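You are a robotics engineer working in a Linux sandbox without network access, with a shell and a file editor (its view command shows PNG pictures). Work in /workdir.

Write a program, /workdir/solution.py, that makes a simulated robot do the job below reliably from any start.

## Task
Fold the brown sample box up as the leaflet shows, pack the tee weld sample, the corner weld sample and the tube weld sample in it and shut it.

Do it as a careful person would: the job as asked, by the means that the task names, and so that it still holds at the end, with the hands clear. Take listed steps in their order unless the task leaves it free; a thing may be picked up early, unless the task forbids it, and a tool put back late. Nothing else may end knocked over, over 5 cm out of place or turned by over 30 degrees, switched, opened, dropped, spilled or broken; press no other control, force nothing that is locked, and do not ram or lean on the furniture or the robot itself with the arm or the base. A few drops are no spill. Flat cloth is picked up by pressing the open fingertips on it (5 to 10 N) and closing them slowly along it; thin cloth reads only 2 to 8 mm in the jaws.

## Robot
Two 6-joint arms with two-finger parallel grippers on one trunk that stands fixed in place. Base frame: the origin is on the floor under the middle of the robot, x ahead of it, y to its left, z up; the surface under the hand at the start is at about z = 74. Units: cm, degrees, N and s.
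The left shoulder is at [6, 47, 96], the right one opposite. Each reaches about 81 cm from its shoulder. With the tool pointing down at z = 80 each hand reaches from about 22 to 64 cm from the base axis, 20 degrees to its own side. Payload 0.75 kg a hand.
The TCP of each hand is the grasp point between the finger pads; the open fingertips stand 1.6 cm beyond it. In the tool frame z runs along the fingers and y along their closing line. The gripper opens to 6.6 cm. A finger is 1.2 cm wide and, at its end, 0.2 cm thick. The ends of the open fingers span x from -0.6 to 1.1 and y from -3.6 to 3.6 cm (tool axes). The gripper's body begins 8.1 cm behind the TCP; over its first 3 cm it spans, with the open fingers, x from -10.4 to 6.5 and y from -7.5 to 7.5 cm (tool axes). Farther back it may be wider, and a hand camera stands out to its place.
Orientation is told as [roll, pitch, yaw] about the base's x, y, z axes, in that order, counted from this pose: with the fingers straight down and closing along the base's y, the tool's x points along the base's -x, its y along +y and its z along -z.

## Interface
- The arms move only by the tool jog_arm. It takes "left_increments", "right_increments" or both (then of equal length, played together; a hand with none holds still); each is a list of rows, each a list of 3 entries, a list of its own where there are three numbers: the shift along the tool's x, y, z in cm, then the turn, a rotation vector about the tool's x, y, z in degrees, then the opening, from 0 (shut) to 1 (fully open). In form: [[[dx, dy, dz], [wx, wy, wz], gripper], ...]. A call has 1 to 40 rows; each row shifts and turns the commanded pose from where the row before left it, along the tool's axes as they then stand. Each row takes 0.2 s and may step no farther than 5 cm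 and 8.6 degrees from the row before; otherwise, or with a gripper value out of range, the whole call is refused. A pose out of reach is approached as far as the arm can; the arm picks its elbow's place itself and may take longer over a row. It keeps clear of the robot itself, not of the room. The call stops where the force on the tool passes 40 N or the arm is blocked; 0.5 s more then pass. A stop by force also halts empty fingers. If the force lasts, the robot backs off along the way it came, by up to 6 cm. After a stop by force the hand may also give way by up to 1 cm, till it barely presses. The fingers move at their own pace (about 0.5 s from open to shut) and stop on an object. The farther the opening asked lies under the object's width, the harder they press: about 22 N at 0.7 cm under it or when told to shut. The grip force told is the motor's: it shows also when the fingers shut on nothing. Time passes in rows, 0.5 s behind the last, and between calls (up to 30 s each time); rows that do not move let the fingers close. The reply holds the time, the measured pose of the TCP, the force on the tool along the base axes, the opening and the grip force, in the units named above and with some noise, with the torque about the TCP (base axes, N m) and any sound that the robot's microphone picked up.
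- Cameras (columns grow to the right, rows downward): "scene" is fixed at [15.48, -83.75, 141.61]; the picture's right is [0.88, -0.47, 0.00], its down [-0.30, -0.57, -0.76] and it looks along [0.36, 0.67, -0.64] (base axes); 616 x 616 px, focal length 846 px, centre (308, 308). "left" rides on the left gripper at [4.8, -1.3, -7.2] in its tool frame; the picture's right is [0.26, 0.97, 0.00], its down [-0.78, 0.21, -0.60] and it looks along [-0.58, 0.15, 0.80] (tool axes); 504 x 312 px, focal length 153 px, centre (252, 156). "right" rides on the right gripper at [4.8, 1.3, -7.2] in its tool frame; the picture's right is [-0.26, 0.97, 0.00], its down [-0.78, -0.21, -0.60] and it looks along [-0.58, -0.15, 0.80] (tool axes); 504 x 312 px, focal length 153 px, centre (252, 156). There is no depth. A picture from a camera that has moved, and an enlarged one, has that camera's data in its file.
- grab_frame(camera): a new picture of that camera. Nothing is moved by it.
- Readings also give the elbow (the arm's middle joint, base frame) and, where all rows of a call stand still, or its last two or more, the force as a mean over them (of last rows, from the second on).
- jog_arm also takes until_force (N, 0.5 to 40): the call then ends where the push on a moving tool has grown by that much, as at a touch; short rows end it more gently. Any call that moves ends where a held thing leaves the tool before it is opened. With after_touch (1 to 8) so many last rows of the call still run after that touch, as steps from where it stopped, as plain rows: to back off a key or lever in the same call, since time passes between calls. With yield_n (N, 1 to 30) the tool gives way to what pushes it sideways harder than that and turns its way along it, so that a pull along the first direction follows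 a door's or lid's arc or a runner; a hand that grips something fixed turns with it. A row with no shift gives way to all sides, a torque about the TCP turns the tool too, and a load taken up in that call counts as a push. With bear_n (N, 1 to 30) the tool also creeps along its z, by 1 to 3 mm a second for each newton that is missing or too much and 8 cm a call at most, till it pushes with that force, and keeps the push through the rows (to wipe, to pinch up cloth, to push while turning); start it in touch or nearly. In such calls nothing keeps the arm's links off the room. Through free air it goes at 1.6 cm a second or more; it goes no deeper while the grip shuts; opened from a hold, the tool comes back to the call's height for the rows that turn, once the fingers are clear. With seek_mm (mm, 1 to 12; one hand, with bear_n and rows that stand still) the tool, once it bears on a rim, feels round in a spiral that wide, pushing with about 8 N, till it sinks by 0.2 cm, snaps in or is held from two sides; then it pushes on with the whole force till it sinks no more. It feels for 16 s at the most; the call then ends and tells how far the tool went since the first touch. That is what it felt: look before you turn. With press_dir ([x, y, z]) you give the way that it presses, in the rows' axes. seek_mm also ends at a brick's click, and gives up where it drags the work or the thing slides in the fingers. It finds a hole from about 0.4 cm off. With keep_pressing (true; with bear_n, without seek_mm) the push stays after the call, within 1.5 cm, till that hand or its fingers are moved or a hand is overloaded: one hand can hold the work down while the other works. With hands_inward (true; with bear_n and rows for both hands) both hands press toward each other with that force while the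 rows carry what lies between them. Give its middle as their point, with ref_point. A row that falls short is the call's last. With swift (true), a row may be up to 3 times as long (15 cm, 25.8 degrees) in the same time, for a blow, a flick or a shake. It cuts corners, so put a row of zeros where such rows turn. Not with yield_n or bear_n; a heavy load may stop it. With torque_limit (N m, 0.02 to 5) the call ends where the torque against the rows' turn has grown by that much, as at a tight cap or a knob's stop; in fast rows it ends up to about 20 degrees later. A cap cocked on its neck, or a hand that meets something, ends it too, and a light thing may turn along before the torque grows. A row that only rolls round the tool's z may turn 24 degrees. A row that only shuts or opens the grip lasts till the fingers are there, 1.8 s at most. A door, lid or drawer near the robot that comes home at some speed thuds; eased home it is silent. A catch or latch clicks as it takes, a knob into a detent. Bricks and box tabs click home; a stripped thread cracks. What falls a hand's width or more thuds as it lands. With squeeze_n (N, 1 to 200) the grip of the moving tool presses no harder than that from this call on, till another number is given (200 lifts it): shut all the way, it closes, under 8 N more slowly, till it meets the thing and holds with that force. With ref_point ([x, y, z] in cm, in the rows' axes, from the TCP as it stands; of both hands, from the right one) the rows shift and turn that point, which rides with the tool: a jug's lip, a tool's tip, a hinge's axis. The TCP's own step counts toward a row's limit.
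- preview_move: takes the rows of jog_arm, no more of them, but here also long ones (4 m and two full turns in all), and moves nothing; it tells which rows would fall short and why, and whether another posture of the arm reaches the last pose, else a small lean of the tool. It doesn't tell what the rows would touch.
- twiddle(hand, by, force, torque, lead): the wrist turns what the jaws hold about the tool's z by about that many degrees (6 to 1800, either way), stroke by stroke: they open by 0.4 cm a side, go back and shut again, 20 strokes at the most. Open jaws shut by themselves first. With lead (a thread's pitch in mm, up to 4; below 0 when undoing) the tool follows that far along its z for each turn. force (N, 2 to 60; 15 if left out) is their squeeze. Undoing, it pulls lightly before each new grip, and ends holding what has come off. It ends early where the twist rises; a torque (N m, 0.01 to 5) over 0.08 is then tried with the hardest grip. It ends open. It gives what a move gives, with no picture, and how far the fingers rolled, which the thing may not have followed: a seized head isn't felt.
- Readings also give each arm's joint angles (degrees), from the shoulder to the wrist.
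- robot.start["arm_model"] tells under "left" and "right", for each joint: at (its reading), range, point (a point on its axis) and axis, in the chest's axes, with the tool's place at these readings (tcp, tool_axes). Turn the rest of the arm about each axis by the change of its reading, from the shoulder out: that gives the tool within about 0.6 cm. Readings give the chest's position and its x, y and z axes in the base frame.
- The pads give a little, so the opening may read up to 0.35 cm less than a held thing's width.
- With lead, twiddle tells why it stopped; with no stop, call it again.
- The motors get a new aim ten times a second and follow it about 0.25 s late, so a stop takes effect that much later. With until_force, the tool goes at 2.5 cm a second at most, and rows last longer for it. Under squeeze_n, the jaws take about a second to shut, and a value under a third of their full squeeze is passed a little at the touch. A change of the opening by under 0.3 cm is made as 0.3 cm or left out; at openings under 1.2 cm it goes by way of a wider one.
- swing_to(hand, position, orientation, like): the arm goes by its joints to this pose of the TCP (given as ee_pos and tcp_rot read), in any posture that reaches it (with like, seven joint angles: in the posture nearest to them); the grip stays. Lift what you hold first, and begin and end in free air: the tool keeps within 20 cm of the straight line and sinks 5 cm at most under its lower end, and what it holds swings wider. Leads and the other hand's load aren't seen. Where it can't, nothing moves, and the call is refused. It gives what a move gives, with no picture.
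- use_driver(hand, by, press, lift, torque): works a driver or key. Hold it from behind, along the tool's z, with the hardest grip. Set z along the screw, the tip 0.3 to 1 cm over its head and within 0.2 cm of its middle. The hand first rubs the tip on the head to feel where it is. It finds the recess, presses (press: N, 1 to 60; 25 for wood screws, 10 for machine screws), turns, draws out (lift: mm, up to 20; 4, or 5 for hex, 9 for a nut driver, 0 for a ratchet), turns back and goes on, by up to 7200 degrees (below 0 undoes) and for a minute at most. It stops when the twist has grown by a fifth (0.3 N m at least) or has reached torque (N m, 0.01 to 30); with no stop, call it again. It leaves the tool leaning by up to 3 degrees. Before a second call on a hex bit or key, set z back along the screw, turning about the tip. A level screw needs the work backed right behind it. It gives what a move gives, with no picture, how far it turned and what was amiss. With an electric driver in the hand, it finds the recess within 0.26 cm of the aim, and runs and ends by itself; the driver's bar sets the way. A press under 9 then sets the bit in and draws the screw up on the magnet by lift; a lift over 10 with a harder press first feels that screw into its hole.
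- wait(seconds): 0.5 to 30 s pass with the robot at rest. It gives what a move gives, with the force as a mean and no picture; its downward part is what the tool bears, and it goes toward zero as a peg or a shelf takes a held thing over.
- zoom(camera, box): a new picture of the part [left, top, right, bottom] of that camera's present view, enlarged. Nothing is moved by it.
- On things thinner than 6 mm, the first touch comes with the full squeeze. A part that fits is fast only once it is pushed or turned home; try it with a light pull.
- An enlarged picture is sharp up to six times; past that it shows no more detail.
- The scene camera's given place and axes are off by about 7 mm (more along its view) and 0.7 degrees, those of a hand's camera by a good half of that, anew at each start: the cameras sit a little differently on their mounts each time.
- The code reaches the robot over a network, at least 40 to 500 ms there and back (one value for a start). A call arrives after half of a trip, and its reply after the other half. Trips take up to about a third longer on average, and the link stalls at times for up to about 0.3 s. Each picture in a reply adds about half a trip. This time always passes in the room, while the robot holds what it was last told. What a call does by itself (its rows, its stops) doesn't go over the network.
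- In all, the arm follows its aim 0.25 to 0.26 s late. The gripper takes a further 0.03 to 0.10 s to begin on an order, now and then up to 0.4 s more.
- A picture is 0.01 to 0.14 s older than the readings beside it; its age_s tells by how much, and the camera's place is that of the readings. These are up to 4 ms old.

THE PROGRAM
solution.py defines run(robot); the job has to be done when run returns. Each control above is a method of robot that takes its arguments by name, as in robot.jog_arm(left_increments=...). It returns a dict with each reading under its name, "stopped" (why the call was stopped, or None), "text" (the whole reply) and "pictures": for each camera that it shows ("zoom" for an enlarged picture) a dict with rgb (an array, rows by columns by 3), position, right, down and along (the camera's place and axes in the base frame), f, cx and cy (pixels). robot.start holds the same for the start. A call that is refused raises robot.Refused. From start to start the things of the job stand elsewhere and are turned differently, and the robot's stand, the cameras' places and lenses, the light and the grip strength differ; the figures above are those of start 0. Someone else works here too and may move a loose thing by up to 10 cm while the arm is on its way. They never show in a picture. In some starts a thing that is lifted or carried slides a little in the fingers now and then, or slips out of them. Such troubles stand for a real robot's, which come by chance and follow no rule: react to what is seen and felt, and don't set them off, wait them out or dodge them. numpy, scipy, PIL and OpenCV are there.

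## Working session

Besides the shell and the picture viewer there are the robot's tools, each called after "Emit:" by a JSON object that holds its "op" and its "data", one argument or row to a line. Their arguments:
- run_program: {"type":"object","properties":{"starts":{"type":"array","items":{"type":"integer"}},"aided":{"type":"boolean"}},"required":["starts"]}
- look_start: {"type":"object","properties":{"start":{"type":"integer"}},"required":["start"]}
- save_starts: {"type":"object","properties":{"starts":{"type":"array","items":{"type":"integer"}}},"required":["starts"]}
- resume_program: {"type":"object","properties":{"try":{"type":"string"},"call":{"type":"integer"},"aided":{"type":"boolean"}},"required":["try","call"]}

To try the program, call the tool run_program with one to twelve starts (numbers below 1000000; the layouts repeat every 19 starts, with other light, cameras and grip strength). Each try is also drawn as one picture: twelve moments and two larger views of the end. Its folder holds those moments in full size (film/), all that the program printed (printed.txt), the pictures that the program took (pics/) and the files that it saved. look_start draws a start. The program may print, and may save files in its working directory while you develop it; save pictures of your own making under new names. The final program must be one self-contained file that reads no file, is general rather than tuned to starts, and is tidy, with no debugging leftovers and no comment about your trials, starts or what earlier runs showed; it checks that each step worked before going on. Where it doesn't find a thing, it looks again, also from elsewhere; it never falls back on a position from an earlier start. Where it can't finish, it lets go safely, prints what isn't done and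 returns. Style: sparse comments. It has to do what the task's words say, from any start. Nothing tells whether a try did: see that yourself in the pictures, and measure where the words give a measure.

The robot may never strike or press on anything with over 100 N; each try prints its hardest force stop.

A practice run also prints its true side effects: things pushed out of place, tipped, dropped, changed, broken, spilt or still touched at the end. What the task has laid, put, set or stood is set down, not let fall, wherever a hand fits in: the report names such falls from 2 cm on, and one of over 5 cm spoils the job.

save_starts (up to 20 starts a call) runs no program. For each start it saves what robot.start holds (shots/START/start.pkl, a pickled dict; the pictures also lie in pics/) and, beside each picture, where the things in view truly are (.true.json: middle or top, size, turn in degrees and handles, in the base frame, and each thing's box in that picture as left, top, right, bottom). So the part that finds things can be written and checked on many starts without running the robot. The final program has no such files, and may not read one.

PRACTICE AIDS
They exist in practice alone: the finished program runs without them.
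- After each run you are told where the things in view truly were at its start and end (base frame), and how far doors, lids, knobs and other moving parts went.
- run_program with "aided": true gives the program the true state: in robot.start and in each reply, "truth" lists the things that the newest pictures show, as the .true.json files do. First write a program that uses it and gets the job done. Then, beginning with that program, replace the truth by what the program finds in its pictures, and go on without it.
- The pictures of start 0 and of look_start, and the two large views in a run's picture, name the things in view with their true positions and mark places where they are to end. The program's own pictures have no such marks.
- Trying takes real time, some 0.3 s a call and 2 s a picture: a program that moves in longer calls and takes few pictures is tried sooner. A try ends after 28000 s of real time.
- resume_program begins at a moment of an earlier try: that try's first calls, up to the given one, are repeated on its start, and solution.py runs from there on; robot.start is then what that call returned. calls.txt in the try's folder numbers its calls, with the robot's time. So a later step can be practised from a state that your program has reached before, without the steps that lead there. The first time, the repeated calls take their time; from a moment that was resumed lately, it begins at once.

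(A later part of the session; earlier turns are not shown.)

```bash
cd /workdir && cat src/f_fold.py
```

```text
# ---------------------------------------------------------------- the tray

SIDES = (1, -1)
FLIPS = (1, -1)
TILTS = (0, 10, -10, 20, -20)
EARS = [(name, s) for s in (-1, 1) for name in ('back ear', 'front ear')]
WALLS = {name: 88 for name in [('side', 1), ('side', -1), *EARS]}
TRAY = {name: 90 for name in ('front', 'top', 'inner', ('side', 1), ('side', -1), ('front ear', 1), ('front ear', -1))}


def resistance(width, angle, radius):
    """The force, at this radius, that bends a fresh crease of this width to the angle."""
    return 0.0165 * width * min(angle, 9 + 0.4 * angle) / radius


class Plane:
    """The upright plane across a crease: u runs outward from the crease, z up."""

    def __init__(self, origin, outward, flip, tilt):
        self.origin, self.outward, self.out, self.flip, self.tilt = vec(*origin, 0), outward, bearing(outward), flip, tilt
        self.floor = 0.11 + 0.5 * abs(sin(tilt))

    def __repr__(self): return 'Plane%s' % ((self.origin[0], self.flip, self.tilt),)  # debug
    def vector(self, u, z):
        return self.out * u + UP * z

    def finger(self, u, z, lean=8, gap=SPAN, push=(0, 0), outer=True):
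        """The waypoint that puts the outer (or inner) fingertip at (u, z), the jaws closing in this plane."""
        R = tool(self.outward + 90 * self.flip, lean, self.outward) @ ry(self.tilt * self.flip)
        p = self.origin + self.vector(u, z) + self.vector(-cos(lean), sin(lean)) * gap / 2 * (1 if outer else -1)
        return p, R, gap / SPAN, self.vector(*push)

    def outer(self, box, arm):
        """Where the outer fingertip is, as (u, z)."""
        p, R = arm.pose()
        tips = box.local([p + R[:, 1] * arm.gap / 2, p - R[:, 1] * arm.gap / 2]) - self.origin
        return vec(*max((tip @ self.out, tip[2]) for tip in tips))

    def under_edge(self, reach, steps):
        """The outer finger leads a panel's edge up: per step the angle, how far the tip reaches below the edge, and the push."""
        return [self.finger(reach + 0.5, z) for z in (5, self.floor)] + [
            self.finger(reach * cos(a) + 0.15 * sin(a) - 0.14 * below, self.floor + reach * sin(a) - below, push=(-force, 0)) for a, below, force in steps]

    def on_face(self, radius, angle, force=0):
        c, s = cos(angle), sin(angle)
        return self.finger(radius * c - 0.15 * s, self.floor + radius * s + 0.15 * c, push=(-force * s, force * c))


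def plane_ways(way, origins, outward, tilts=TILTS, check=slice(None, None, 2)):
    planes = [Plane(origin, outward, flip, tilt) for origin, flip, tilt in product(origins, FLIPS, tilts)]
    return Ways(way, lambda plane: abs(plane.tilt) / 25, planes, check=check)


class Folder(Surveyor):
    def pick_edge(self, hand, plane, reach, angle, force):
        """Lifts a flat panel by friction on its cut edge, so that it stays off the table when let go. Gives the table's height."""
        arm, start = self.rig[hand], reach + 0.4
        self.go(**{hand: plane.finger(start, 1.3)}, free=True)
        for depth in (0.5, 0.9):
            self.go(**{hand: plane.finger(start, plane.floor - depth)}, step=0.5)
            table = plane.outer(self.box, arm)[1]
            if table > plane.floor - depth + 0.25:
                break
        self.go(**{hand: plane.finger(start - 0.6, table - 0.65, 8, SPAN - 1.2, (-force, 0))}, rest=2)
        note('table', table, depth, 'edge', plane.outer(self.box, arm))
        self.go(**{hand: plane.finger(start - 0.65, table + 0.6, 8, SPAN - 1.2, (-force, 0))}, step=0.11, gently=True)
        way = []
        for a in np.linspace(20, angle, 3):
            inward = reach * (1 - cos(a)) + a / 150
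            way.append(plane.finger(start - 0.6 - inward, table + reach * sin(a), 8, SPAN - 1.2 - 2 * min(inward, 1.2), (-force * cos(a), 0)))
        self.go(**{hand: way}, step=0.6)
        peek(self, 'lifted')
        self.go(**{hand: [plane.finger(reach * cos(0.7 * angle) + 0.3, reach * sin(0.8 * angle)), plane.finger(reach + 0.6, 1.5)]}, step=0.8)
        return table

    def side_way(self, plane):
        steps = ((7, 0.5, 2), (14, 0.7, 3), (22, 0.85, 3), (32, 1, 3), (45, 1.2, 2.8), (60, 1.2, 2.2), (75, 1.1, 2))
        return plane.under_edge(HEIGHT, steps) + [plane.on_face(2.9, a, force) for a, force in ((90, 2), (105, 2), (120, 2), (135, 2.5), (150, 4))]

    def side_plan(self, s):
        return plane_ways(self.side_way, [(s * SIDE_X, 0)], 90 - 90 * s, check=slice(1, None, 3)), tip_holds([(-3 * s, 0), (-6 * s, 0)], 90 + 90 * s)

    def fold_side(self, s):
        """Folds a side well past upright and holds it there a while, so that it springs back to upright."""
        hand, plane = self.set_up(*self.side_plan(s))
        name, way, peak = ('side', s), self.side_way(plane), 150
        self.doubts = [[{name: a, ('front ear', s): -20 * (a > 70), ('back ear', s): -20 * (a > 70)} for a in range(0, 121, 8)]]
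        table = self.pick_edge(hand, plane, HEIGHT, 42, 5 + 2 * self.whim) if self.box.angles[name] < 14 else 0
        self.go(**{hand: way[1]}, step=0.6)
        self.go(**{hand: way[2:]}, step=0.5)
        for force in (6, 8, 10, 12, 14, 14, 14):
            u, z = plane.outer(self.box, self.rig[hand])
            angle = np.degrees(np.arctan2(z - table - HALF_CARD, u)) % 360
            if angle > peak - 2:
                break
            self.go(**{hand: plane.on_face(2.9, peak, force)}, rest=3)
        peek(self, 'peak', angle, force)
        self.go(**{hand: plane.on_face(2.9, peak, 3)})
        self.rig.wait(15)
        self.go(**{hand: [plane.on_face(3, a) for a in (130, 110, 90)] + [plane.finger(2, z) for z in (3.5, 7)]})
        self.box = self.box.bent(self.doubts[0][11])
        self.relook()

    def ear_way(self, name, flip, tilt):
        """The jaws take the corner between side and ear, turn with it and squeeze it flat."""
        way, radius, s, t = [], 2.7, name[1], PANELS[name].away[1]
        for a in (min(self.box.angles[name], 0) - 30, -20, 0, 25, 50, 75, 100, 120, 140, 158, 172):
            along, face = vec(-s * sin(a), t * cos(a), 0), vec(s * cos(a), t * sin(a), 0)
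            on_ear = radius * along + np.interp(a, (0, 90, 172), (0.6, 0.5, 0.15)) * face
            on_side = vec(s * np.interp(a, (0, 60, 120, 172), (1.8, 1.3, 0.5, 0.15)), -t * radius, 0)
            across = on_ear - on_side
            towards = np.degrees(np.arctan2(-across[0] * s * t, across[1] * s * t))
            push = -face * resistance(3.4, max(a, 0), radius) * (a < 110)
            way.append((vec(s * SIDE_X, t * EAR_Y, 2.1) + (on_ear + on_side) / 2, tool(towards + 90 - 90 * flip, tilt, towards),
                        min(1, length(across) / SPAN), push))
        return [(way[0][0] + UP * 4, *way[0][1:])] + way

    def ear_plan(self, name):
        s = name[1]
        return (Ways(partial(self.ear_way, name), lambda flip, tilt: (15 - tilt) / 20, FLIPS, (15, 8, 0), check=slice(1, None, 2)),
                tip_holds([(-6 * s, 0), (-6 * s, -9), (-6 * s, 12)], 90 + 90 * s))

    def fold_ear(self, name):
        hand, *kind = self.set_up(*self.ear_plan(name))
        way = self.ear_way(name, *kind)
        self.doubts = [any_angle(name, -32, 112)]
        self.go(**{hand: way[1]}, free=True)
        self.go(**{hand: way[2:]}, step=0.6, rest=2)
        peek(self, 'flat')
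        back = [(p, R, grip, NO_PUSH) for p, R, grip, _ in way[-3:-8:-1]]
        self.go(**{hand: back + [(back[-1][0] + UP * 4,)]}, step=1.2)
        self.box = self.box.bent({name: 90})
        self.relook()

    def right_way(self, s, facing, lean, towards):
        R = tool(facing, lean, 90 - 90 * s + towards)
        return [(vec(s * (SIDE_X + u), 0, z), R, 0, vec(-s * force, 0, 0)) for u, z, force in ((3, 6, 0), (3, 3, 0), (0, 3, 1), (2.5, 3, 0), (2.5, 7, 0))]

    def right_sides(self):
        """Pushes both sides upright at once."""
        plan = [Ways(partial(self.right_way, s), lambda facing, lean, towards: (lean == 15) * 0.3 - abs(sin(facing)) * 0.3,
                     range(0, 360, 45), (15, 30), (-45, 0, 45), check=slice(1, 3)) for s in SIDES]
        choice = self.share(*plan, touching=True)
        if not choice:
            raise Trouble('the hands cannot get at both sides')
        ways = {h: ways.way(*kind) for h, ways, kind in zip((choice[1], OTHER[choice[1]]), plan, choice[2:])}
        self.let_go()
        self.hover(**{h: way[0] for h, way in ways.items()})
        self.relook()
        self.go(**{h: way[1] for h, way in ways.items()}, free=True)
        self.go(**{h: way[2:] for h, way in ways.items()}, step=0.6)
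        self.doubts = [any_angle(('side', s), 70, 102) for s in SIDES]
        self.relook()

    def raise_way(self, plane):
        steps = ((5, 0.7, 1.5), (12, 1, 2), (22, 1.2, 2), (32, 1.4, 2), (45, 1.6, 2), (60, 1.8, 1.8), (75, 2, 1.8), (90, 2.2, 2))
        return plane.under_edge(INNER_END - WALL_Y, steps) + [plane.finger(-1, 5.9, push=(-2.5, 0))]

    def front_plan(self, way):
        return (plane_ways(way, [(-2, -WALL_Y), (2, -WALL_Y)], -90, check=slice(1, None, 3)),
                tip_holds([(-2, 4), (2, 4), (-5, 3), (5, 3)], 90))

    def raise_front(self):
        hand, plane = self.set_up(*self.front_plan(self.raise_way))
        way, self.doubts = self.raise_way(plane), [any_angle('front', 0, 80), any_angle('top', 0, 40), any_angle('inner', 0, 24)]
        if self.box.angles['front'] < 7:
            self.pick_edge(hand, plane, INNER_END - WALL_Y, 48, 4 + 2 * self.whim)
        self.go(**{hand: way[1]}, step=0.8)
        self.go(**{hand: way[2:]}, step=0.6)
        peek(self, 'peak')
        self.go(**{hand: [plane.finger(3, 6), plane.finger(8, 6), plane.finger(8, 10)]})
        self.box = self.box.bent({'front': 44, 'top': 4, 'inner': 3})
        self.relook()

    def roll_way(self, plane):
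        """One finger leads the inner wall over; the other stands behind the front wall and keeps it just short of upright."""
        f, t, i = (self.box.angles[k] for k in ('front', 'top', 'inner'))
        way = []
        for front, top, inner, at, lean, slack, push in (
                (f - 10, t, i, 2.7, 32, 1.5, (0, 0)), (70, max(t, 8), max(i, 4), 2.7, 32, 1.5, (-0.7, 0)),
                (90, max(t, 25), max(i, 10), 2.8, 30, 1.5, (-1.5, -0.5)), (91, max(t, 45), max(i, 10), 2.9, 30, 1.2, (-1.2, -1)),
                (89, 60, max(i, 10), 2.7, 28, 1.5, (-0.5, -2.5)), (85, 74, max(i, 10), 2.5, 25, 1.2, (0.5, -3.5)),
                (85, 88, max(i, 14), 2.3, 18, 1, (0.5, -4)), (86, 90, max(i, 30), 2.5, 10, 0.8, (0.5, -4)),
                (87, 90, 48, 2.9, 2, 0.7, (0.5, -4)), (88, 90, 55, 3.4, -4, 0.5, (0.5, -3))):
            a = front + top + inner
            u, z = (HEIGHT * bearing(front) + 0.68 * bearing(front + top) + at * bearing(a) + HALF_CARD * bearing(a - 90))[:2]
            gap = (HALF_CARD - u * sin(front) + z * cos(front)) / sin(front + lean) + slack + (4.2 - z) * max(cos(front + lean), 0)
            way.append(plane.finger(u, z + HALF_CARD, lean, np.clip(gap, 0, SPAN), push, outer=False))
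        return ([(way[0][0] + vec(0, -1.5, z), *way[0][1:]) for z in (5, 0)] + way
                + [plane.finger(-2.85, 0.5 + plane.floor, -4, 3.6, (0, -3), outer=False), plane.finger(-0.85, 0.7 + plane.floor, -4, 0.9, (-1.5, 0), outer=False)])

    def roll_front(self):
        """Rolls the front wall over the ears, pinches it and presses the tabs into their slots."""
        hand, plane = self.set_up(*self.front_plan(self.roll_way))
        way = self.roll_way(plane)
        self.doubts = [[{'front': f, 'top': t, 'inner': i} for f, t, i in product(range(35, 96, 12), range(0, 91, 15), range(0, 91, 15))]]
        self.go(**{hand: way[1:3]}, free=True)
        self.go(**{hand: way[3:8]}, step=0.5, spin=4)
        peek(self, 'over')
        self.go(**{hand: way[8:-1]}, step=0.5, spin=4)
        for _ in range(3):
            high = self.tip(hand)[2] - way[-2][0][2]
            peek(self, 'down', high)
            if high < 0.25:
                break
            self.go(**{hand: (self.box.local(self.rig[hand].goal[0]) - UP * min(high, 0.6),)}, step=0.3)
        self.rig.heard = ''
        self.go(**{hand: [way[-1], (None, None, 0)]}, step=0.15, rest=1)
        peek(self, 'closed', self.rig[hand].gap)
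        for force in (20, 28, 30, 30):
            if self.rig.heard.count('click') < 2:
                self.go(**{hand: (None, None, None, (0, 0, -force))}, rest=5)
        p = self.tip(hand)
        self.go(**{hand: [(p, None, None, NO_PUSH), (None, None, 0.5), (p + UP * 7,)]})
        if 'click' in self.rig.heard:
            self.box, self.locked, self.doubts = self.box.bent(TRAY), list(TRAY), []
        else:
            self.rig.wait(8)
        self.relook()

    def drag_way(self, place, hand, spot, facing):
        """A fingertip, pressed on the card, goes along with it to a place."""
        R = self.box.axes.T @ tool(facing, 20, 110 * self.rig[hand].side)
        points = [self.box.local(self.box.towards(place, t).world(spot + UP * (2 * HALF_CARD + lowest(R)))) for t in np.linspace(0, 1, 7)]
        return [(p, R, 0, 2.5 * d / max(length(d), 0.01) - 6 * UP) for p, d in zip(points, np.gradient(points, axis=0))]

    def stroke(self, place):
        """The fingertips' ways for one drag to a place: with both hands or, if the blank need not turn, with one. Or None."""
        flat, best = not any(a > 10 for a in self.box.angles.values()), (0, None)
        pairs = [{'left': MIDDLE + 7.5 * bearing(a), 'right': MIDDLE - 7.5 * bearing(a)} for a in (range(0, 360, 15) if flat else (90, 270))]
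        for spots in pairs + [{h: MIDDLE} for h in HANDS if abs(wrap(place[2] - self.box.place[2])) < 1]:
            ways, balls, least = {}, [], 3
            for h, spot in spots.items():
                options = Ways(partial(self.drag_way, place, h, spot), abs, (0, 60, -60, 120, -120))
                kinds, bodies, margins = self.postures(h, options)
                if not len(kinds):
                    break
                i = (np.minimum(margins, 3) - options.cost[kinds] / 200).argmax()
                ways[h], least = options.way(*options.kinds[kinds[i]]), min(least, margins[i])
                balls.append(bodies[i])
            else:
                gap = apart(*balls).min() if len(balls) > 1 else 0.5
                best = max(best, (min(least, gap) + 0.01 * gap, ways), key=lambda b: b[0])
        return best[1]

    def drag_stops(self, place):
        """The places by which the blank gets to a place without touching the leaflet: straight, or turning where there is room."""
        def leeway(box):
            return min(apart(self.card_balls(box), self.leaflet), 2 * self.inland(box.world(MIDDLE)) - 12)

        best, goal = (np.inf, None), Box(place, self.box.angles)
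        least, ends = min(leeway(self.box), leeway(goal), 2) - 0.3, [box.world(MIDDLE) for box in (self.box, goal)]
        for shift in sorted(product(range(-9, 10, 3), range(-9, 10, 3), [0]), key=length):
            middle = ends[1] + shift
            turning = [centred(middle, box.place[2]).bent(box.angles) for box in (self.box, goal)]
            for boxes in ([self.box, goal], [self.box, *turning, goal])[int(length(ends[1] - ends[0]) > 10):]:
                if all(leeway(a.towards(b.place, t)) > least for a, b in zip(boxes, boxes[1:]) for t in np.linspace(0, 1, 13)):
                    return [b.place for a, b in zip(boxes, boxes[1:]) if a.off(b.place) > 1]
        raise Trouble('there is no room to turn the blank')

    def drag(self, place):
        """One stroke of the blank's way to a place."""
        stop = (self.drag_stops(place) or [place])[0]
        turn_left = abs(wrap(stop[2] - self.box.place[2]))
        for parts in np.ceil(turn_left / 65 + 0.01) + np.arange(3):
            stop_now = self.box.towards(stop, 1 / parts).place
            ways = self.stroke(stop_now)
            if ways:
                break
        else:
            raise Trouble('the hands cannot drag the blank')
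        note('drag', list(ways), stop_now)
        self.let_go()
        self.hover(**{h: (ways[h][0][0] + UP * 6, *ways[h][0][1:]) if h in ways else self.local_aside(h) for h in HANDS})
        if self.relook() > 2:
            raise Trouble('the blank has moved')
        self.go(**{h: (way[0][0] + UP,) for h, way in ways.items()}, free=True)
        self.go(**{h: [way[0][:3], (None, None, None, -6 * UP)] for h, way in ways.items()}, step=0.5)
        self.go(**ways, step=0.9)
        for _ in range(2):
            misses = {h: (self.box.world(way[-1][0]) - self.rig[h].pose()[0]) * [1, 1, 0] for h, way in ways.items()}
            if max(map(length, misses.values())) > 0.5:
                self.rig.move({h: [(self.rig[h].goal[0] + miss,)] for h, miss in misses.items()}, step=0.8)
        self.go(**{h: [(self.tip(h) + UP * z, None, None, -force * UP) for z, force in ((0, 6), (1, 0), (8, 0))] for h in ways})
        self.box = Box(stop_now, self.box.angles)
        self.relook()

    def local_aside(self, hand):
        p, R, grip = self.aside(hand)
        return self.box.local(p), self.box.axes.T @ R, grip
```

```bash
cd /workdir && cat src/g_lid.py src/h_pack.py
```

```text
# ---------------------------------------------------------------- the lid

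STRADDLE = 6.
LEAVES = [('wing', -1), ('wing', 1), 'flap']
BACK_CREASE = vec(0, WALL_Y, HALF_CARD)
STANCES = [{'base': 0, 'back': a} for a in range(0, 72, 8)] + [{'base': a, 'back': 0} for a in range(24, 72, 8)]


def outside(name, radius, **angles):
    """The point of a panel's outer face that lies this far from the middle of its crease, and the way into the panel there."""
    R, t = Box((0, 0, 0), angles).frames()[name]
    return R @ (PANELS[name].pivot + PANELS[name].away * radius - UP * HALF_CARD) + t - UP * TABLE, R[:, 2]


def leaf_crease(name):
    """The middle of the crease of a wing or the flap, and the bearing away from the lid there."""
    return ((0, FLAP_Y), 90) if name == 'flap' else ((name[1] * WING_X, 15.7), 90 - 90 * name[1])


class Lidder(Folder):
    def carry_way(self, place, x, flip, lean):
        p, R = vec(x, -5.3, 1.6), tool(90 * flip - 90, lean, 0)
        boxes = [self.box.towards(place, t) for t in np.linspace(0, 1, 6)]
        way = [(self.box.local(box.world(p)), self.box.axes.T @ box.axes @ R, 0, NO_PUSH) for box in boxes]
        return [(p + UP * 7, R, 0.5, NO_PUSH)] + way

    def carry_plan(self, place):
        return Ways(partial(self.carry_way, place), lambda x, flip, lean: abs(x) / 10 + abs(lean) / 40, (0, -4, 4), FLIPS, (0, 15, -15, 30, -30)), None

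    def carry(self, place):
        """Slides the box to a place by its front wall."""
        if self.box.angles['base'] > 10:
            self.lower()
        hand, *kind = self.set_up(self.carry_plan(place)[0])
        way = self.carry_way(place, *kind)
        self.go(**{hand: [(*way[1][:2], 0.5), way[1]]}, rest=3, step=1)
        self.go(**{hand: way[1:]}, step=1, spin=4, rest=2)
        self.box = Box(place, self.box.angles)
        self.go(**{hand: [(None, None, 0.5), (), (), way[0]]})
        self.relook()

    def tilt_way(self, s, flip, lean):
        """The jaws hold a side and rear the tray up about the back wall's crease."""
        p, R = vec(s * SIDE_X, 3, 1.6), tool(90 * flip, lean, -90)
        way = [(BACK_CREASE + rx(-a) @ (p - BACK_CREASE) + UP * 0.1, rx(-a) @ R, 0, NO_PUSH) for a in np.linspace(0, 94, 5)]
        return [(p + UP * 7, R, 0.45, NO_PUSH)] + way

    def tilt_plan(self):
        return Ways(self.tilt_way, lambda s, flip, lean: abs(lean - 35) / 20, SIDES, FLIPS, (40, 35, 30, 20)), None

    def raise_back(self):
        """Creases the back wall against the table; it comes up when the tray is set down again."""
        hand, *kind = self.set_up(self.tilt_plan()[0])
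        way, self.doubts = self.tilt_way(*kind), [STANCES]
        self.go(**{hand: (*way[1][:2], 0.45)}, free=True)
        self.go(**{hand: way[1]}, rest=4)
        self.go(**{hand: way[2:]}, spin=4)
        peek(self, 'peak')
        self.rig.wait(10)
        self.go(**{hand: way[-2:0:-1]}, step=1.2, spin=4, rest=2)
        self.go(**{hand: [(None, None, 0.45), (), (), (), (way[1][0] + UP * 8,)]})
        self.box = self.box.bent({'back': 44})
        self.relook()

    def bend_way(self, name, skew, flip, first, peak):
        """The jaws take a wing or the flap from its edge and turn it about its crease."""
        L, t = Box((0, 0, 0), self.box.angles).frames()['lid']
        crease = L @ vec(*leaf_crease(name)[0], HALF_CARD) + t - UP * TABLE
        out, inner, along = L @ PANELS[name].away, L[:, 2], L[:, int(name != 'flap')]

        def point(a, back, low, grip):
            radial, normal = out * cos(a) + inner * sin(a), inner * cos(a) - out * sin(a)
            R = axes(-radial * cos(skew) - along * sin(skew), normal * flip)
            return crease + 1.2 * radial - low * inner - back * R[:, 2], R, grip, NO_PUSH

        rest = 0.6 * (peak - 15)
        return ([point(first, 5, 1, 1), point(first, 0, 1, 1), point(first, 0, 1, 0.2), point(first, 0, 0.5, 0)]
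                + [point(a, 0, 0.5, 0) for a in (*np.linspace(first, peak, 5)[1:], (peak + rest) / 2, rest)]
                + [point(rest, 0, 0.5, 0.6), point(rest, 5, 0.5, 0.6)])

    def bend_plan(self, name):
        skews, peaks = ((0, 20, -20, 40, -40), (85, 70)) if name == 'flap' else ((20, 30, 42, 55), (105, 85, 70))
        return (Ways(partial(self.bend_way, name), lambda skew, flip, first, peak: (peaks[0] - peak) / 60 + (first - 35) / 30 + abs(skew) / 100,
                     skews, FLIPS, (35, 45, 55), peaks), tip_holds([(0, 0.5), (4, 0.5), (-4, 0.5)], -90))

    def bend(self, name):
        if self.box.angles['base'] > 10:
            self.lower()
        hand, *kind = self.set_up(*self.bend_plan(name))
        way, self.doubts = self.bend_way(name, *kind), [any_angle(name, -24, 80)]
        self.go(**{hand: way[:2]}, free=True)
        self.go(**{hand: way[2:4]}, rest=2)
        self.go(**{hand: way[4:8]})
        peek(self, 'peak')
        self.go(**{hand: way[8:]})
        self.box = self.box.bent({name: 0.6 * (kind[3] - 20)})
        self.relook()

    def crease_way(self, plane):
        """The inner fingertip holds the lid on the table while the outer one leans over and folds the leaf in."""
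        way = [plane.finger(-3.8, 0.1 + plane.floor + 0.2 * sin(lean), -lean, gap, (-inward, -17), outer=False) for lean, gap, inward in (
            (4, SPAN, 0), (9, 5.9, 1), (17, 5, 2), (24, 4.2, 2), (27, 3.3, 2), (26, 2.6, 2), (22, 2, 2), (15, 1.6, 2), (7, 1.5, 1))]
        raised = np.linspace(self.box.angles['back'] + 25, 5, 5)
        return [(BACK_CREASE + rx(a) @ (way[0][0] - BACK_CREASE), *way[0][1:3], NO_PUSH) for a in raised] + way

    def crease_plan(self, name):
        origin, outward = leaf_crease(name)
        return plane_ways(self.crease_way, [origin], outward, TILTS + (30, -30), slice(1, 10 if name == 'flap' else None, 2)), None

    def crease(self, name):
        """Wings are folded flat, so that they stand square; the flap less far, so that it will spring against the front wall."""
        hand, plane = self.set_up(self.crease_plan(name)[0])
        way, self.doubts = self.crease_way(plane), [STANCES, any_angle(name, 0, 120)]
        depth = 5 + (self.whim > 0.5) if name == 'flap' else 8 + (self.whim > 0)
        self.go(**{hand: way[1:5]}, step=1)
        self.go(**{hand: [way[5][:3], way[5]]}, step=0.5)
        self.box = self.box.bent({'back': 0, 'base': self.box.angles['base'] + self.box.angles['back']})
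        peek(self, 'down', plane.outer(self.box, self.rig[hand]))
        self.go(**{hand: way[6:5 + depth]}, step=0.35, spin=3, rest=15)
        peek(self, 'peak', plane.outer(self.box, self.rig[hand]))
        away = [plane.finger(-3.8, 0.2 + plane.floor + z, -lean, gap, (0, -force), outer=False)
                for lean, gap, force, z in ((22, 3.5, 3, 0), (15, 6, 0, 0), (15, 6, 0, 8))]
        self.go(**{hand: away})
        self.box = self.box.bent({name: 64 if name == 'flap' else 96})
        self.relook()

    def lower_way(self, x, facing, lean, towards):
        R = tool(facing, lean, towards)
        way = [BACK_CREASE + rx(-a) @ (vec(x, 1.5, 0.4 + lowest(R)) - BACK_CREASE) for a in np.linspace(self.box.angles['base'] + 15, 0, 4)]
        return [(p, R, 0, NO_PUSH) for p in (way[0] + vec(0, 2, 6), *way, way[-1] + UP * 8)]

    def lower(self):
        """Tips the tray back onto its base."""
        hand, *kind = self.set_up(Ways(self.lower_way, lambda x, facing, lean, towards: lean / 30 + abs(x) / 20 + abs(sin(facing)) * 0.3,
                                       (0, -4, 4), range(0, 360, 45), (10, 20), (45, 90, 135), check=slice(0, None, 2)))
        self.doubts = [STANCES]
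        self.go(**{hand: self.lower_way(*kind)[1:]}, step=1)
        self.box = self.box.bent({'base': 0, 'back': self.box.angles['base']})
        self.relook()
        if self.box.angles['base'] > 10:
            raise Trouble('the tray stays reared up')
        self.box = self.box.bent({'base': 0})

    def on_lid(self, lid, lean, facing, tilt, push):
        R = tool(facing, lean, 90) @ ry(tilt)
        p = outside('lid', 4.9, back=90, lid=lid)[0] + UP * 0.5 * abs(sin(tilt))
        return p + vec(0, cos(lean), -sin(lean)) * STRADDLE / 2, R, STRADDLE / SPAN, vec(*push)

    def shut_way(self, facing, tilt):
        """One finger draws the lid's top corner over with its slanted side, bearing down on it; the other ends up behind the back wall."""
        def corner(back, lid, lean, beyond, clear=0.):
            p = outside('lid', FLAP_Y - TOP_Y + HALF_CARD, back=back, lid=lid)[0]
            return (p - vec(0, sin(lean), cos(lean)) * beyond + vec(0, cos(lean), -sin(lean)) * (0.3 + 0.28 * beyond + clear + STRADDLE / 2),
                    tool(facing, lean, 90) @ ry(tilt), STRADDLE / SPAN, NO_PUSH)

        back, lid = self.box.angles['back'], self.box.angles['lid']
        return [corner(back, lid, 20, -4, 2), corner(back, lid, 20, 1.5, 2), corner(60, lid + 3, 16, 1.5), corner(80, lid + 6, 4, 1.7),
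                corner(91, 12, -8, 2.5), corner(91, 24, -15, 4), corner(91, 35, -17, 5.2),
                *[self.on_lid(lid, lean, facing, tilt, (0, 0, -2.5)) for lid, lean in ((46, -8), (56, 8), (62, 20), (66, 32))]]

    def tuck_way(self, lid, facing, lean, towards):
        """The shut fingertips push the flap in while the lid stands a little open, and go down with it."""
        R, way, rest = tool(facing, lean, towards), [], self.box.angles['flap']
        for lid, flap, radius, force in ((lid, rest - 35, 2.5, 0), (lid, rest, 2, 0), (lid, (rest + 108) / 2, 1.9, 3), (lid, 108, 1.8, 5), (79, 104, 1.6, 5)):
            p, inward = outside('flap', radius, back=89, lid=lid, flap=flap)
            way.append((p - inward * 0.3, R, 0, vec(0, force, 0)))
        return [(way[0][0] + vec(0, -3, 1), R, 0, NO_PUSH), *way]

    def shut_plan(self):
        return (Ways(partial(self.tuck_way, 66), lambda facing, lean, towards: abs(towards + 90) / 100 + 0.3 * abs(sin(facing)),
                     range(0, 360, 45), (20, 35, 50), range(-130, -49, 20), check=slice(1, None, 2)),
                Ways(self.shut_way, lambda facing, tilt: abs(tilt) / 40, (0, 180), (0, 15, -15, 30, -30)), True)

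    def shut(self):
        choice = self.share(*self.shut_plan())
        if not choice:
            raise Trouble('the hands cannot both get at the lid')
        _, other, tuck_kind, kind = choice
        note('share', choice)
        hand = OTHER[other]
        self.hover(**{hand: self.shut_way(*kind)[0], other: self.local_aside(other)})
        if self.relook() > 2:
            raise Trouble('the box has moved')
        way, stances = self.shut_way(*kind), [{'back': back, 'lid': lid} for back, lid in product(range(40, 91, 10), range(0, 91, 10))]
        self.doubts = [stances, any_angle('flap', 20, 110)]
        self.go(**{hand: way[1:]}, step=0.7, spin=4)
        self.box = self.box.bent({'back': 91, 'lid': 63})
        self.hover(**{other: self.tuck_way(63, *tuck_kind)[0]})
        self.relook()
        snap(self, (0, 0, 5), 13, 'ready')
        tuck, self.doubts = self.tuck_way(self.box.angles['lid'] + 1, *tuck_kind), [stances, any_angle('flap', 20, 110)]
        self.go(**{other: tuck[1:-1], hand: (None, None, None, (0, -2, -2.5))}, step=0.5, rest=1)
        snap(self, (0, 0, 5), 13, 'pushed')
        self.go(**{hand: self.on_lid(80, 32, *kind, (0, -3, -6)), other: tuck[-1]}, step=0.3, rest=1)
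        snap(self, (0, 0, 5), 13, 'in')
        self.go(**{hand: self.on_lid(84, 32, *kind, (0, 0, -6)), other: [(vec(0, -5.8, 5), None, None, NO_PUSH), tuck[0]]})
        self.go(**{hand: self.on_lid(91, 32, *kind, (0, 0, -5))}, step=0.3, rest=3)
        snap(self, (0, 0, 5), 13, 'down')
        self.go(**{hand: [(None, None, None, NO_PUSH), (way[-1][0] + vec(0, 1, 12),)]})
        self.box = self.box.bent({'back': 89, 'lid': 92, 'flap': 86})
        self.rig.wait(5)
        self.relook()


# ---------------------------------------------------------------- the samples

SLOTS = {'tee': (-5, 0.3), 'corner': (0, 0.3), 'tube': (5, 0.3)}
JAWS = {'tee': (0.1, 2.4), 'corner': (0.1, 2.4), 'tube': (1.8, 4.6)}
GRIP_TILTS = [(a, 0) for a in (0, 15, -15, 28, -28, 40, -40)] + list(product((0, 20, -20), (9, -9)))


class Packer(Lidder):
    def transfer_way(self, name, goal, turned, tilt, via):
        """The jaws take a sample by its upright part and carry it low, round the lid and over the wall, to a place in the box's axes."""
        start = vec(*self.box.local((*self.samples[name][:2], TABLE))[:2], wrap(self.samples[name][2] - self.box.place[2]))
        stops = np.array([start[:2], *via, goal[:2]])
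        along = np.r_[0, np.cumsum(length(np.diff(stops, axis=0)) + 0.01)]
        R, way = tool(turned) @ ry(tilt[0]) @ rx(tilt[1]), []
        low = 0.85 + lowest(R)
        for t in np.linspace(0, 1, 8):
            x, y = (np.interp(t * along[-1], along, c) for c in stops.T)
            A = rz(start[2] + (goal[2] - start[2]) * t)
            high = 5 if self.locked and abs(x) < 20 and abs(y) < 17 else 2.8
            way.append((vec(x, y, low + high) + A[:, 1] * SAMPLES[name][2], A @ R, 0, NO_PUSH))
        first, last = ((vec(*p[:2], low), R, JAWS[name][1] / SPAN, NO_PUSH) for p, R, _, _ in (way[0], way[-1]))
        return [(first[0] + UP * 7, *first[1:]), first, *way, last]

    def plan_transfer(self, name, goals, vias):
        ways = Ways(partial(self.transfer_way, name), lambda goal, turned, tilt, via: abs(tilt[0]) / 14 + abs(tilt[1]) / 8 + len(via) / 4,
                    goals, range(0, 360, 45 if name == 'tube' else 180), GRIP_TILTS, vias)
        ways.cost += length(np.diff(ways.p, axis=1)).sum(1) / 40 + length(np.diff(ways.R[..., 0], axis=1)).sum(1) / 5
        best, walls, lid = (-np.inf, None), self.card_balls(above=1), self.card_balls(above=4.6)
        for hand in HANDS:
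            other = self.rig[OTHER[hand]]
            kinds, bodies, margins = self.postures(hand, ways)
            scores = np.minimum(margins, 3) - ways.cost[kinds] - self.whim * self.rng.random(len(kinds))
            for i in np.argsort(-scores)[:150]:
                load = np.c_[self.box.world(ways.p[kinds[i], 2:-2]), np.full(7, 4)]
                balls = bodies[i, :, 0]
                if scores[i] > best[0] and min(apart(balls, lid).min(), apart(balls[:, 6:], walls).min(), apart(load, lid), apart(load, self.leaflet),
                                               apart(balls, other.balls(other.solve(*self.aside(other.name)[:2]), 1)).min() - 1) > 0:
                    best = (scores[i], (hand, ways.kinds[kinds[i]]))
        return best[1]

    def peer(self, hand, spot, askew):
        """A hand's goal above a spot, its jaws turned as near as may be to a bearing."""
        ways = Ways(lambda facing, lean, towards: [(self.box.local(vec(*spot[:2], TABLE + 10)), self.box.axes.T @ tool(facing, lean, towards), 1, NO_PUSH)],
                    lambda facing, lean, towards: lean / 25 + abs(sin(facing - askew)) * 2, range(0, 360, 20), (0, 20, 40), range(0, 360, 45))
        kinds, bodies, margins = self.postures(hand, ways)
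        if len(kinds):
            arm = self.rig[hand]
            turned = np.abs(arm.solve(self.box.world(ways.p[kinds, 0]), self.box.axes @ ways.R[kinds, 0]) - arm.q).max(1)
            margins = np.minimum(margins, apart(bodies[:, 0, 0], self.card_balls(above=1)))
            return ways.way(*ways.kinds[kinds[(np.minimum(margins, 3) - ways.cost[kinds] - turned / 200).argmax()]])[0]

    def search(self, name):
        """Looks for a sample round its last known place, then all over the table."""
        last = self.samples.pop(name, None)
        spots = [] if last is None else [last]
        for spot in spots + [(32, 25), (32, -25), (48, 18), (48, -18), (35, 0), (55, 0), (30, 42), (30, -42), (50, -38)]:
            hand, views = HANDS[int(spot[1] < 0)], []
            for askew in (0, 90):
                goal = self.peer(hand, spot, askew)
                if goal:
                    self.hover(**{hand: (goal[0] + UP * 5, *goal[1:]), OTHER[hand]: self.local_aside(OTHER[hand])})
                    views.append(self.view(hand))
            if name in self.spot_samples(views + [self.view('scene')]):
                return
        raise Trouble('the %s sample is not to be found' % name)

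    def transfer(self, name, goals, vias):
        """Takes a sample to the handiest of some places."""
        if name not in self.samples:
            return self.search(name)
        choice, expected = self.plan_transfer(name, goals(), vias), self.samples[name]
        if not choice:
            raise Trouble('no hand can move the %s sample' % name)
        hand, kind = choice
        note('transfer', name, choice)
        arm, way = self.rig[hand], self.transfer_way(name, *kind)
        self.let_go()
        self.hover(**{hand: self.peer(hand, expected, expected[2] + 90) or way[0], OTHER[hand]: self.local_aside(OTHER[hand])})
        views = [self.view(hand)]
        self.hover(**{hand: (*way[0][:2], 0.8)})
        if name not in self.spot_samples(views + [self.view(hand)], expected):
            return self.search(name)
        place, period = self.samples[name], {'tee': 180, 'corner': 360, 'tube': 90}[name]
        place[2] -= period * np.round((place[2] - expected[2]) / period)
        if Box(place).off(expected) > 4:
            return
        way = self.transfer_way(name, vec(*kind[0]), *kind[1:])
        self.go(**{hand: [(way[1][0] + UP * 3, *way[1][1:]), way[1]]}, free=True)
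        self.go(**{hand: (None, None, 0)}, rest=3)
        self.rig.carrying = hand
        for leg, step in ((way[2], 1), (way[3:-1], 1.6), ((way[-1][0] + UP * 1.2,), 1), ((way[-1][0] + UP * 0.1 + UP * 0.2 * bool(self.locked),), 0.5)):
            note('  gap', arm.gap)
            if arm.gap < JAWS[name][0]:
                raise Trouble('the %s sample is not in the jaws' % name)
            try:
                self.go(**{hand: leg}, step=step, free=step > 0.5)
            finally:
                self.samples[name] = vec(*arm.pose()[0][:2], place[2])
        self.rig.carrying = None
        self.samples[name] = vec(*self.box.world((*kind[0][:2], 0))[:2], self.box.place[2] + kind[0][2])
        self.go(**{hand: [(None, None, way[-1][2] * 0.85), (), (), (way[-1][0] + UP * 9,)]})
        self.go(**{hand: (None, None, 0.8)})
        if name not in self.spot_samples([self.view(hand)], self.samples[name]):
            self.search(name)

    def packed(self, name):
        if name not in self.samples:
            return False
        x, y, yaw = self.samples[name]
        corners = self.box.local(vec(x, y, TABLE) + sample_parts(name)[0] @ rz(-yaw))
        return (np.abs(corners[:, :2] - (0, 0.2)) < (8.2, 4.2)).all()

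    def pack(self, name):
        goals = [(*SLOTS[name], yaw) for yaw in range(-270, 271, 90 if name == 'tube' else 180)]
        self.transfer(name, lambda: goals, [[]] + [[(19 * s, y) for y in ys] for s in SIDES for ys in ([0], [16, 0])])

    def in_the_way(self, name, swept):
        return name not in self.samples or length(swept[:, :2] - self.samples[name][:2]).min() < 5.5

    def park(self, name, swept):
        """Sets a sample down clear of where the card will be."""
        def goals():
            spots, here = GRID[::6, ::6].reshape(-1, 3), self.samples[name]
            things = [(swept, 7.5), (self.leaflet, 12)] + [(place[None], 9) for other, place in self.samples.items() if other != name]
            free = np.all([length(spots[:, None, :2] - points[:, :2]).min(1, initial=99) > gap for points, gap in things], 0)
            handy = np.min([np.abs(length(spots[:, :2] - arm.shoulder[:2]) - 40) for arm in self.rig.arms.values()], 0) < 17
            spots = sorted(spots[free & handy & (self.inland(spots) > 6) & (spots[:, 0] > 26)], key=lambda spot: length(spot[:2] - here[:2]))
            if not spots:
                raise Trouble('there is no room for the %s sample' % name)
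            return [(*self.box.local(spot)[:2], wrap(here[2] - self.box.place[2]) + twist) for spot in spots[:8] for twist in (0, 60, -60)]

        self.transfer(name, goals, [[]])
```

```bash
cd /workdir && cat src/i_all.py dev/dbg.py dev/mk.sh dev/log.sh
```

```text
# ---------------------------------------------------------------- the whole job

class Job(Packer):
    def choose_place(self, angles, liked, feet, plans):
        """The place nearest to the liked one where the table bears the feet and the hands can do the steps."""
        now, best = self.box, (-np.inf, None)
        self.box = Box(now.place, angles)
        plans = [plan() for plan in plans]
        changes = np.array(list(product(np.arange(-12, 12.1, 1.5), np.arange(-18, 18.1, 1.5), range(-24, 25, 6))))
        for cost, place in sorted(zip(length(changes / (7, 7, 20)), liked + changes), key=lambda c: c[0]):
            if 2 - cost <= best[0]:
                break
            self.box = Box(place, angles)
            if self.inland(self.box.world(feet)).min() > 0 and apart(self.card_balls(), self.leaflet) > 1:
                margin = 2
                for i, plan in enumerate(plans):
                    margin = min(margin, (self.share(*plan) or [-np.inf])[0])
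                    if margin - cost <= best[0]:
                        plans.insert(0, plans.pop(i))
                        break
                else:
                    best = (margin - cost, place, margin)
        self.box = now
        note('place', best)
        if best[1] is None:
            raise Trouble('there is no room to fold the box')
        return best[1]

    def plan_places(self, side=1):
        """Where each stage is done: with the lid pointing ahead and to the left or, failing that, to the right."""
        def liked(x, y, yaw):
            return vec(x, y * side, 90 + side * (yaw - 90))

        def feet(*points):
            return [(s * x, y, 0) for x, y in points for s in SIDES]

        places, tray, base = {}, {**WALLS, **TRAY}, feet((6, -3.5), (6, 20))
        try:
            places['ears'] = self.choose_place({**WALLS, **dict.fromkeys(EARS, -20)}, liked(37.5, -5, -42), feet((15, -2), (15, 2), (9, -5.5)), [
                *[partial(self.side_plan, s) for s in SIDES], *[partial(self.ear_plan, name) for name in EARS]])
            places['front'] = self.choose_place({**WALLS, 'front': 44}, places['ears'], feet((3, -16.5)),
                                                [partial(self.front_plan, way) for way in (self.raise_way, self.roll_way)])
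            places['back'] = self.choose_place(tray, liked(38, 0, -36), base, [self.tilt_plan])
            places['leaves'] = self.choose_place({**tray, 'back': 42}, liked(34, -6, -36), base,
                                                 [partial(plan, name) for plan in (self.bend_plan, self.crease_plan) for name in LEAVES])
            places['lid'] = self.choose_place({**tray, 'back': 40, 'flap': 60, **dict.fromkeys(LEAVES[:2], 95)}, liked(35, -1, -33),
                                              feet((6, -5.5)), [self.shut_plan])
        except Trouble:
            if side < 0:
                raise
            return self.plan_places(-1)
        return places

    def bring(self, stage, within):
        """Drags or carries the box to the place for a stage, unless it is near enough."""
        place = self.places[stage]
        for _ in range(8):
            if self.box.off(place) < within:
                return
            (self.carry if self.locked else self.drag)(place)
            within = max(within, 1.3)
        raise Trouble('the box does not come to its place')

    def settle(self, stage):
        self.insist('bring the box within reach', partial(self.bring, stage, 0), lambda: self.box.off(self.places[stage]) < 1.3)
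        return partial(self.bring, stage)

    def clear_the_way(self):
        stops = [self.box.place, *self.drag_stops(self.places['ears']), *self.places.values()]
        swept = np.concatenate([Box(a).towards(b, t).bent(TRAY if i >= len(stops) - 4 else {}).spots()[::2]
                                for i, (a, b) in enumerate(zip(stops, stops[1:])) for t in np.linspace(0, 1, 9)])
        for name in SAMPLES:
            self.insist('put the %s sample aside' % name, partial(self.park, name, swept), lambda: not self.in_the_way(name, swept), tries=6)

    def reached(self, name, angle):
        return lambda: self.box.angles[name] > angle

    def prepare(self):
        self.find_things()
        views = self.take_stock(4)
        self.table = table_sides(views)
        self.spot_samples(views)
        self.places = self.plan_places()
        save(self, 'survey')
        self.clear_the_way()
        save(self, 'cleared')
        self.settle('ears')
        self.take_stock(4)

    def fold_sides(self):
        bring = partial(self.bring, 'ears')
        for s in SIDES:
            self.insist('fold a side up', partial(self.fold_side, s), self.reached(('side', s), 76), bring)
        save(self, 'sides')
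        for name in EARS:
            self.insist('fold an ear in', partial(self.fold_ear, name), self.reached(name, 62), bring)

    def fold_front(self):
        bring = self.settle('front')
        self.insist('raise the front wall', self.raise_front, self.reached('front', 28), bring)
        save(self, 'raised')
        self.insist('lock the front wall', self.lock_front, lambda: self.locked, bring)

    def lock_front(self):
        if self.whim or min(self.box.angles['side', s] for s in SIDES) < 82:
            self.right_sides()
        self.roll_front()

    def fold_back(self):
        self.insist('raise the back wall', self.raise_back, lambda: self.box.angles['back'] + self.box.angles['base'] > 30, partial(self.bring, 'back'))

    def fold_leaf(self, name):
        (self.bend if self.box.angles[name] < 24 else self.crease)(name)

    def fold_leaves(self):
        for least in ((24, 24, 24), (86, 86, 50)):
            for name, angle in zip(LEAVES, least):
                self.insist('fold the wings and the flap', partial(self.fold_leaf, name), self.reached(name, angle),
                            partial(self.bring, 'leaves') if self.box.angles['base'] < 10 else None)
            save(self, 'leaves%d' % angle)

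    def pack_all(self):
        self.insist('set the tray down', self.lower, lambda: self.box.angles['base'] < 10)
        self.settle('lid')
        save(self, 'carried')
        for name in SAMPLES:
            self.insist('pack the %s sample' % name, partial(self.pack, name), partial(self.packed, name), tries=7)

    def shut_lid(self):
        self.insist('shut the lid', self.shut, lambda: min(self.box.angles['back'], self.box.angles['lid']) > 78, tries=2)
        self.withdraw()


STAGES = {'finding the things': Job.prepare, 'folding the sides and ears': Job.fold_sides, 'locking the front wall': Job.fold_front,
          'raising the back wall': Job.fold_back, 'folding the wings and the flap': Job.fold_leaves,
          'packing the samples': Job.pack_all, 'shutting the lid': Job.shut_lid}


def run(robot):
    job, left = Job(robot), list(STAGES)
    try:
        while left:
            STAGES[left[0]](job)
            left.pop(0)
    except Trouble as trouble:
        print('Gave up: %s. Not done: %s.' % (trouble, ', '.join(left)))
        try:
            job.withdraw()
        except Trouble:
            print('The hands could not draw back fully.')


import pickle, base64, zlib, time, traceback
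np.set_printoptions(precision=2,suppress=True,linewidth=200)
_log=open('log.txt','w'); _G={'spy':None,'v':None}
def note(*a):
    _log.write(' '.join(str(round(float(x),2)) if isinstance(x,(float,np.floating)) else str(x) for x in a).replace('np.float64','').replace('\n',' ')+'\n'); _log.flush()
def tparse(r):
    t=r.get('truth',[]); t=t['things'] if isinstance(t,dict) else t
    return {x['name'].replace('brown sample box ','').replace('brown sample box','box'):x for x in t}
SHORT={'left side':('ls',('side',-1)),'right side':('rs',('side',1)),'left front ear':('lfe',('front ear',-1)),'right front ear':('rfe',('front ear',1)),'left back ear':('lbe',('back ear',-1)),'right back ear':('rbe',('back ear',1)),'front wall':('fw','front'),'wall top':('wt','top'),'inner wall':('iw','inner'),'back wall':('bw','back'),'lid':('lid','lid'),'left lid wing':('lw',('wing',-1)),'right lid wing':('rw',('wing',1)),'lid flap':('fl','flap')}
def angs(j,T,box=None):
    box=box or j.box; out=[]
    for k,(s,n) in SHORT.items():
        e=box.angles[n]+(box.angles['base'] if n=='back' else 0); t=T[k]['now'] if k in T else None
        if n in j.locked and (t is None or abs(t-e)<15) or j.locked and 'ear' in k and (t is None or abs(t-e)<15): continue
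        if abs(e)>1 or t is not None and abs(t)>1: out.append(f"{s}={e:.0f}"+(f"/{t:.0f}" if t is not None else ''))
    if box.angles['base']>1: out.append(f"base={box.angles['base']:.0f}")
    out.append(str(box.place.round(1)))
    if 'box' in T: d=box.place-[*T['box']['centre'][:2],T['box']['yaw']]; d[2]=wrap(d[2]); out.append('err'+str(d.round(1))+(f" TILT {T['box']['tilt']}" if T['box']['tilt'] else ''))
    return ' '.join(out)
class Spy:
    def __init__(s,robot,n=0): s._r=robot; s.n=n; s.start=robot.start; s.Refused=robot.Refused; s.clock=0; s.T={}; s.aided='truth' in robot.start; _G['spy']=s; s.t0=time.time()
    def __getattr__(s,k):
        f=getattr(s._r,k)
        def g(**kw):
            r=f(**kw); s.n+=1; s.clock=r.get('clock',s.clock)
            if k in('jog_arm','wait'): s.T={}
            else: s.T.update(tparse(r))
            for l in r['text'].split('\n'):
                if any(w in l.lower() for w in ('click','thud','sound','heard','crack')): note('  SOUND',l[:150])
            if k=='jog_arm':
                if r['stopped']: note('  STOP',s.n,r['stopped'][:120])
                for l in r['text'].split('\n'):
                    if any(w in l for w in ('short','clear','reach','itself')): note('  TEXT',s.n,l[:200])
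            return r
        return g
def stamp(j): return f'#{j.robot.n} t={j.robot.clock:.0f}'
def snap(j,p=(0,0,2),half=18,tag='',*vals):
    if not j.box: return
    v=_G['v']; P=j.box.world(p); u,w=v.project(P); s=half*v.f/((P-v.eye)@v.axes[:,2])
    s=min(s,307); u=np.clip(u,s,616-s); w=np.clip(w,s,616-s)
    j.robot.zoom(camera='scene',box=[int(u-s),int(w-s),int(u+s),int(w+s)]); note('  snap',stamp(j),tag,*vals,angs(j,j.robot.T))
def peek(j,tag,*vals):
    if j.robot.aided: snap(j,(0,2,2),18,tag,*vals)
    else: note('  peek',stamp(j),tag,*vals)
def looked(j,views,box,matched,missed,wide): note('  look',stamp(j),'WIDE'*wide,f'{matched}/{missed}',angs(j,j.robot.T,box))
def spotted(j,views,found):
    T=j.robot.T; out=[]
    for k,p in found.items():
        t=T.get(k+' weld sample'); out.append(f'{k} {p.round(1)}'+(' err'+str((p-[*t['centre'][:2],t['yaw']]).round(1)) if t else ''))
    note('  spotted',stamp(j),*out)
def _plain(o):
    if isinstance(o,dict): return {k:_plain(v) for k,v in o.items()}
    if isinstance(o,list): return [_plain(v) for v in o]
    if isinstance(o,tuple): return tuple(_plain(v) for v in o)
    if type(o).__name__ in ('Box','Arm'): return ('@',type(o).__name__,_plain(o.__dict__))
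    return o
def _rich(o):
    if isinstance(o,dict): return {k:_rich(v) for k,v in o.items()}
    if isinstance(o,list): return [_rich(v) for v in o]
    if isinstance(o,tuple) and len(o)==3 and isinstance(o[0],str) and o[0]=='@':
        x=globals()[o[1]].__new__(globals()[o[1]]); x.__dict__.update(_rich(o[2])); return x
    if isinstance(o,tuple): return tuple(_rich(v) for v in o)
    return o
class Enough(Exception): pass
def save(j,name):
    d={k:v for k,v in j.__dict__.items() if k not in('robot','rig','sightings','rng')}
    pickle.dump(dict(job=_plain(d),arms=_plain(j.rig.arms),n=j.robot.n,scene=_G['pic'],stage=_G['stage']),open(f'ck_{name}.pkl','wb'))
    note('CHECKPOINT',name,stamp(j),f'real {time.time()-j.robot.t0:.0f}')
    if name==UNTIL: raise Enough
def run(robot):
    if STATE is None:
        j=Job(Spy(robot)); _G['pic']={**robot.start['pictures']['scene'],'rgb':np.zeros((4,4,3),np.uint8)}; first=0
    else:
        d=min((pickle.loads(zlib.decompress(base64.b64decode(x))) for x in STATE),key=lambda d:sum(length(d['arms'][h][2]['told'][0]-robot.start[h+'_ee_pos']) for h in HANDS)); j=Job.__new__(Job); j.__dict__.update(_rich(d['job'])); j.robot=Spy(robot,d['n']); j.rng=np.random.default_rng(0); j.sightings=[]; j.surveyed=[]
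        j.rig=Rig.__new__(Rig); j.rig.robot=j.robot; j.rig.arms=_rich(d['arms']); j.rig.heard=''; j.rig.carrying=None; j.rig.take(robot.start); _G['pic']=d['scene']; first=d['stage']
    _G['v']=View(_G['pic'])
    try:
        if 'experiment' in globals(): return experiment(j)
        for i,(name,stage) in list(enumerate(STAGES.items()))[first:]:
            _G['stage']=i; stage(j); _G['stage']=i+1; save(j,stage.__name__)
        note('DONE',stamp(j))
    except Enough: pass
    except Trouble as e:
        note('GAVE UP',e); snap(j)
    except Exception:
        note('CRASH',traceback.format_exc()[-900:])
#!/bin/sh
# mk.sh [UNTIL] ["checkpoint.pkl ..."] [extra.py]
cd /workdir; cat src/*.py dev/dbg.py $3 > solution.py
python3 - "$1" $2 >> solution.py <<'EOP'
import sys,base64,zlib,pickle
print('UNTIL=%r'%sys.argv[1])
B=[open(f,'rb').read() for f in sys.argv[2:]]
print('STATE=%r'%([base64.b64encode(zlib.compress(b)).decode() for b in B] or None))
for f,b in zip(sys.argv[2:],B): print(f,'resume at call',pickle.loads(b)['n'],file=sys.stderr)
EOP
python3 -m py_compile solution.py
#!/bin/sh
# log.sh N [grep pattern]: the logs of the last N runs
cd /workdir; for d in $(ls -d runs/* | tail -${1:-1}); do echo "== $d"; grep -E "${2:-.}" $d/log.txt | cut -c1-${W:-260}; done
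```

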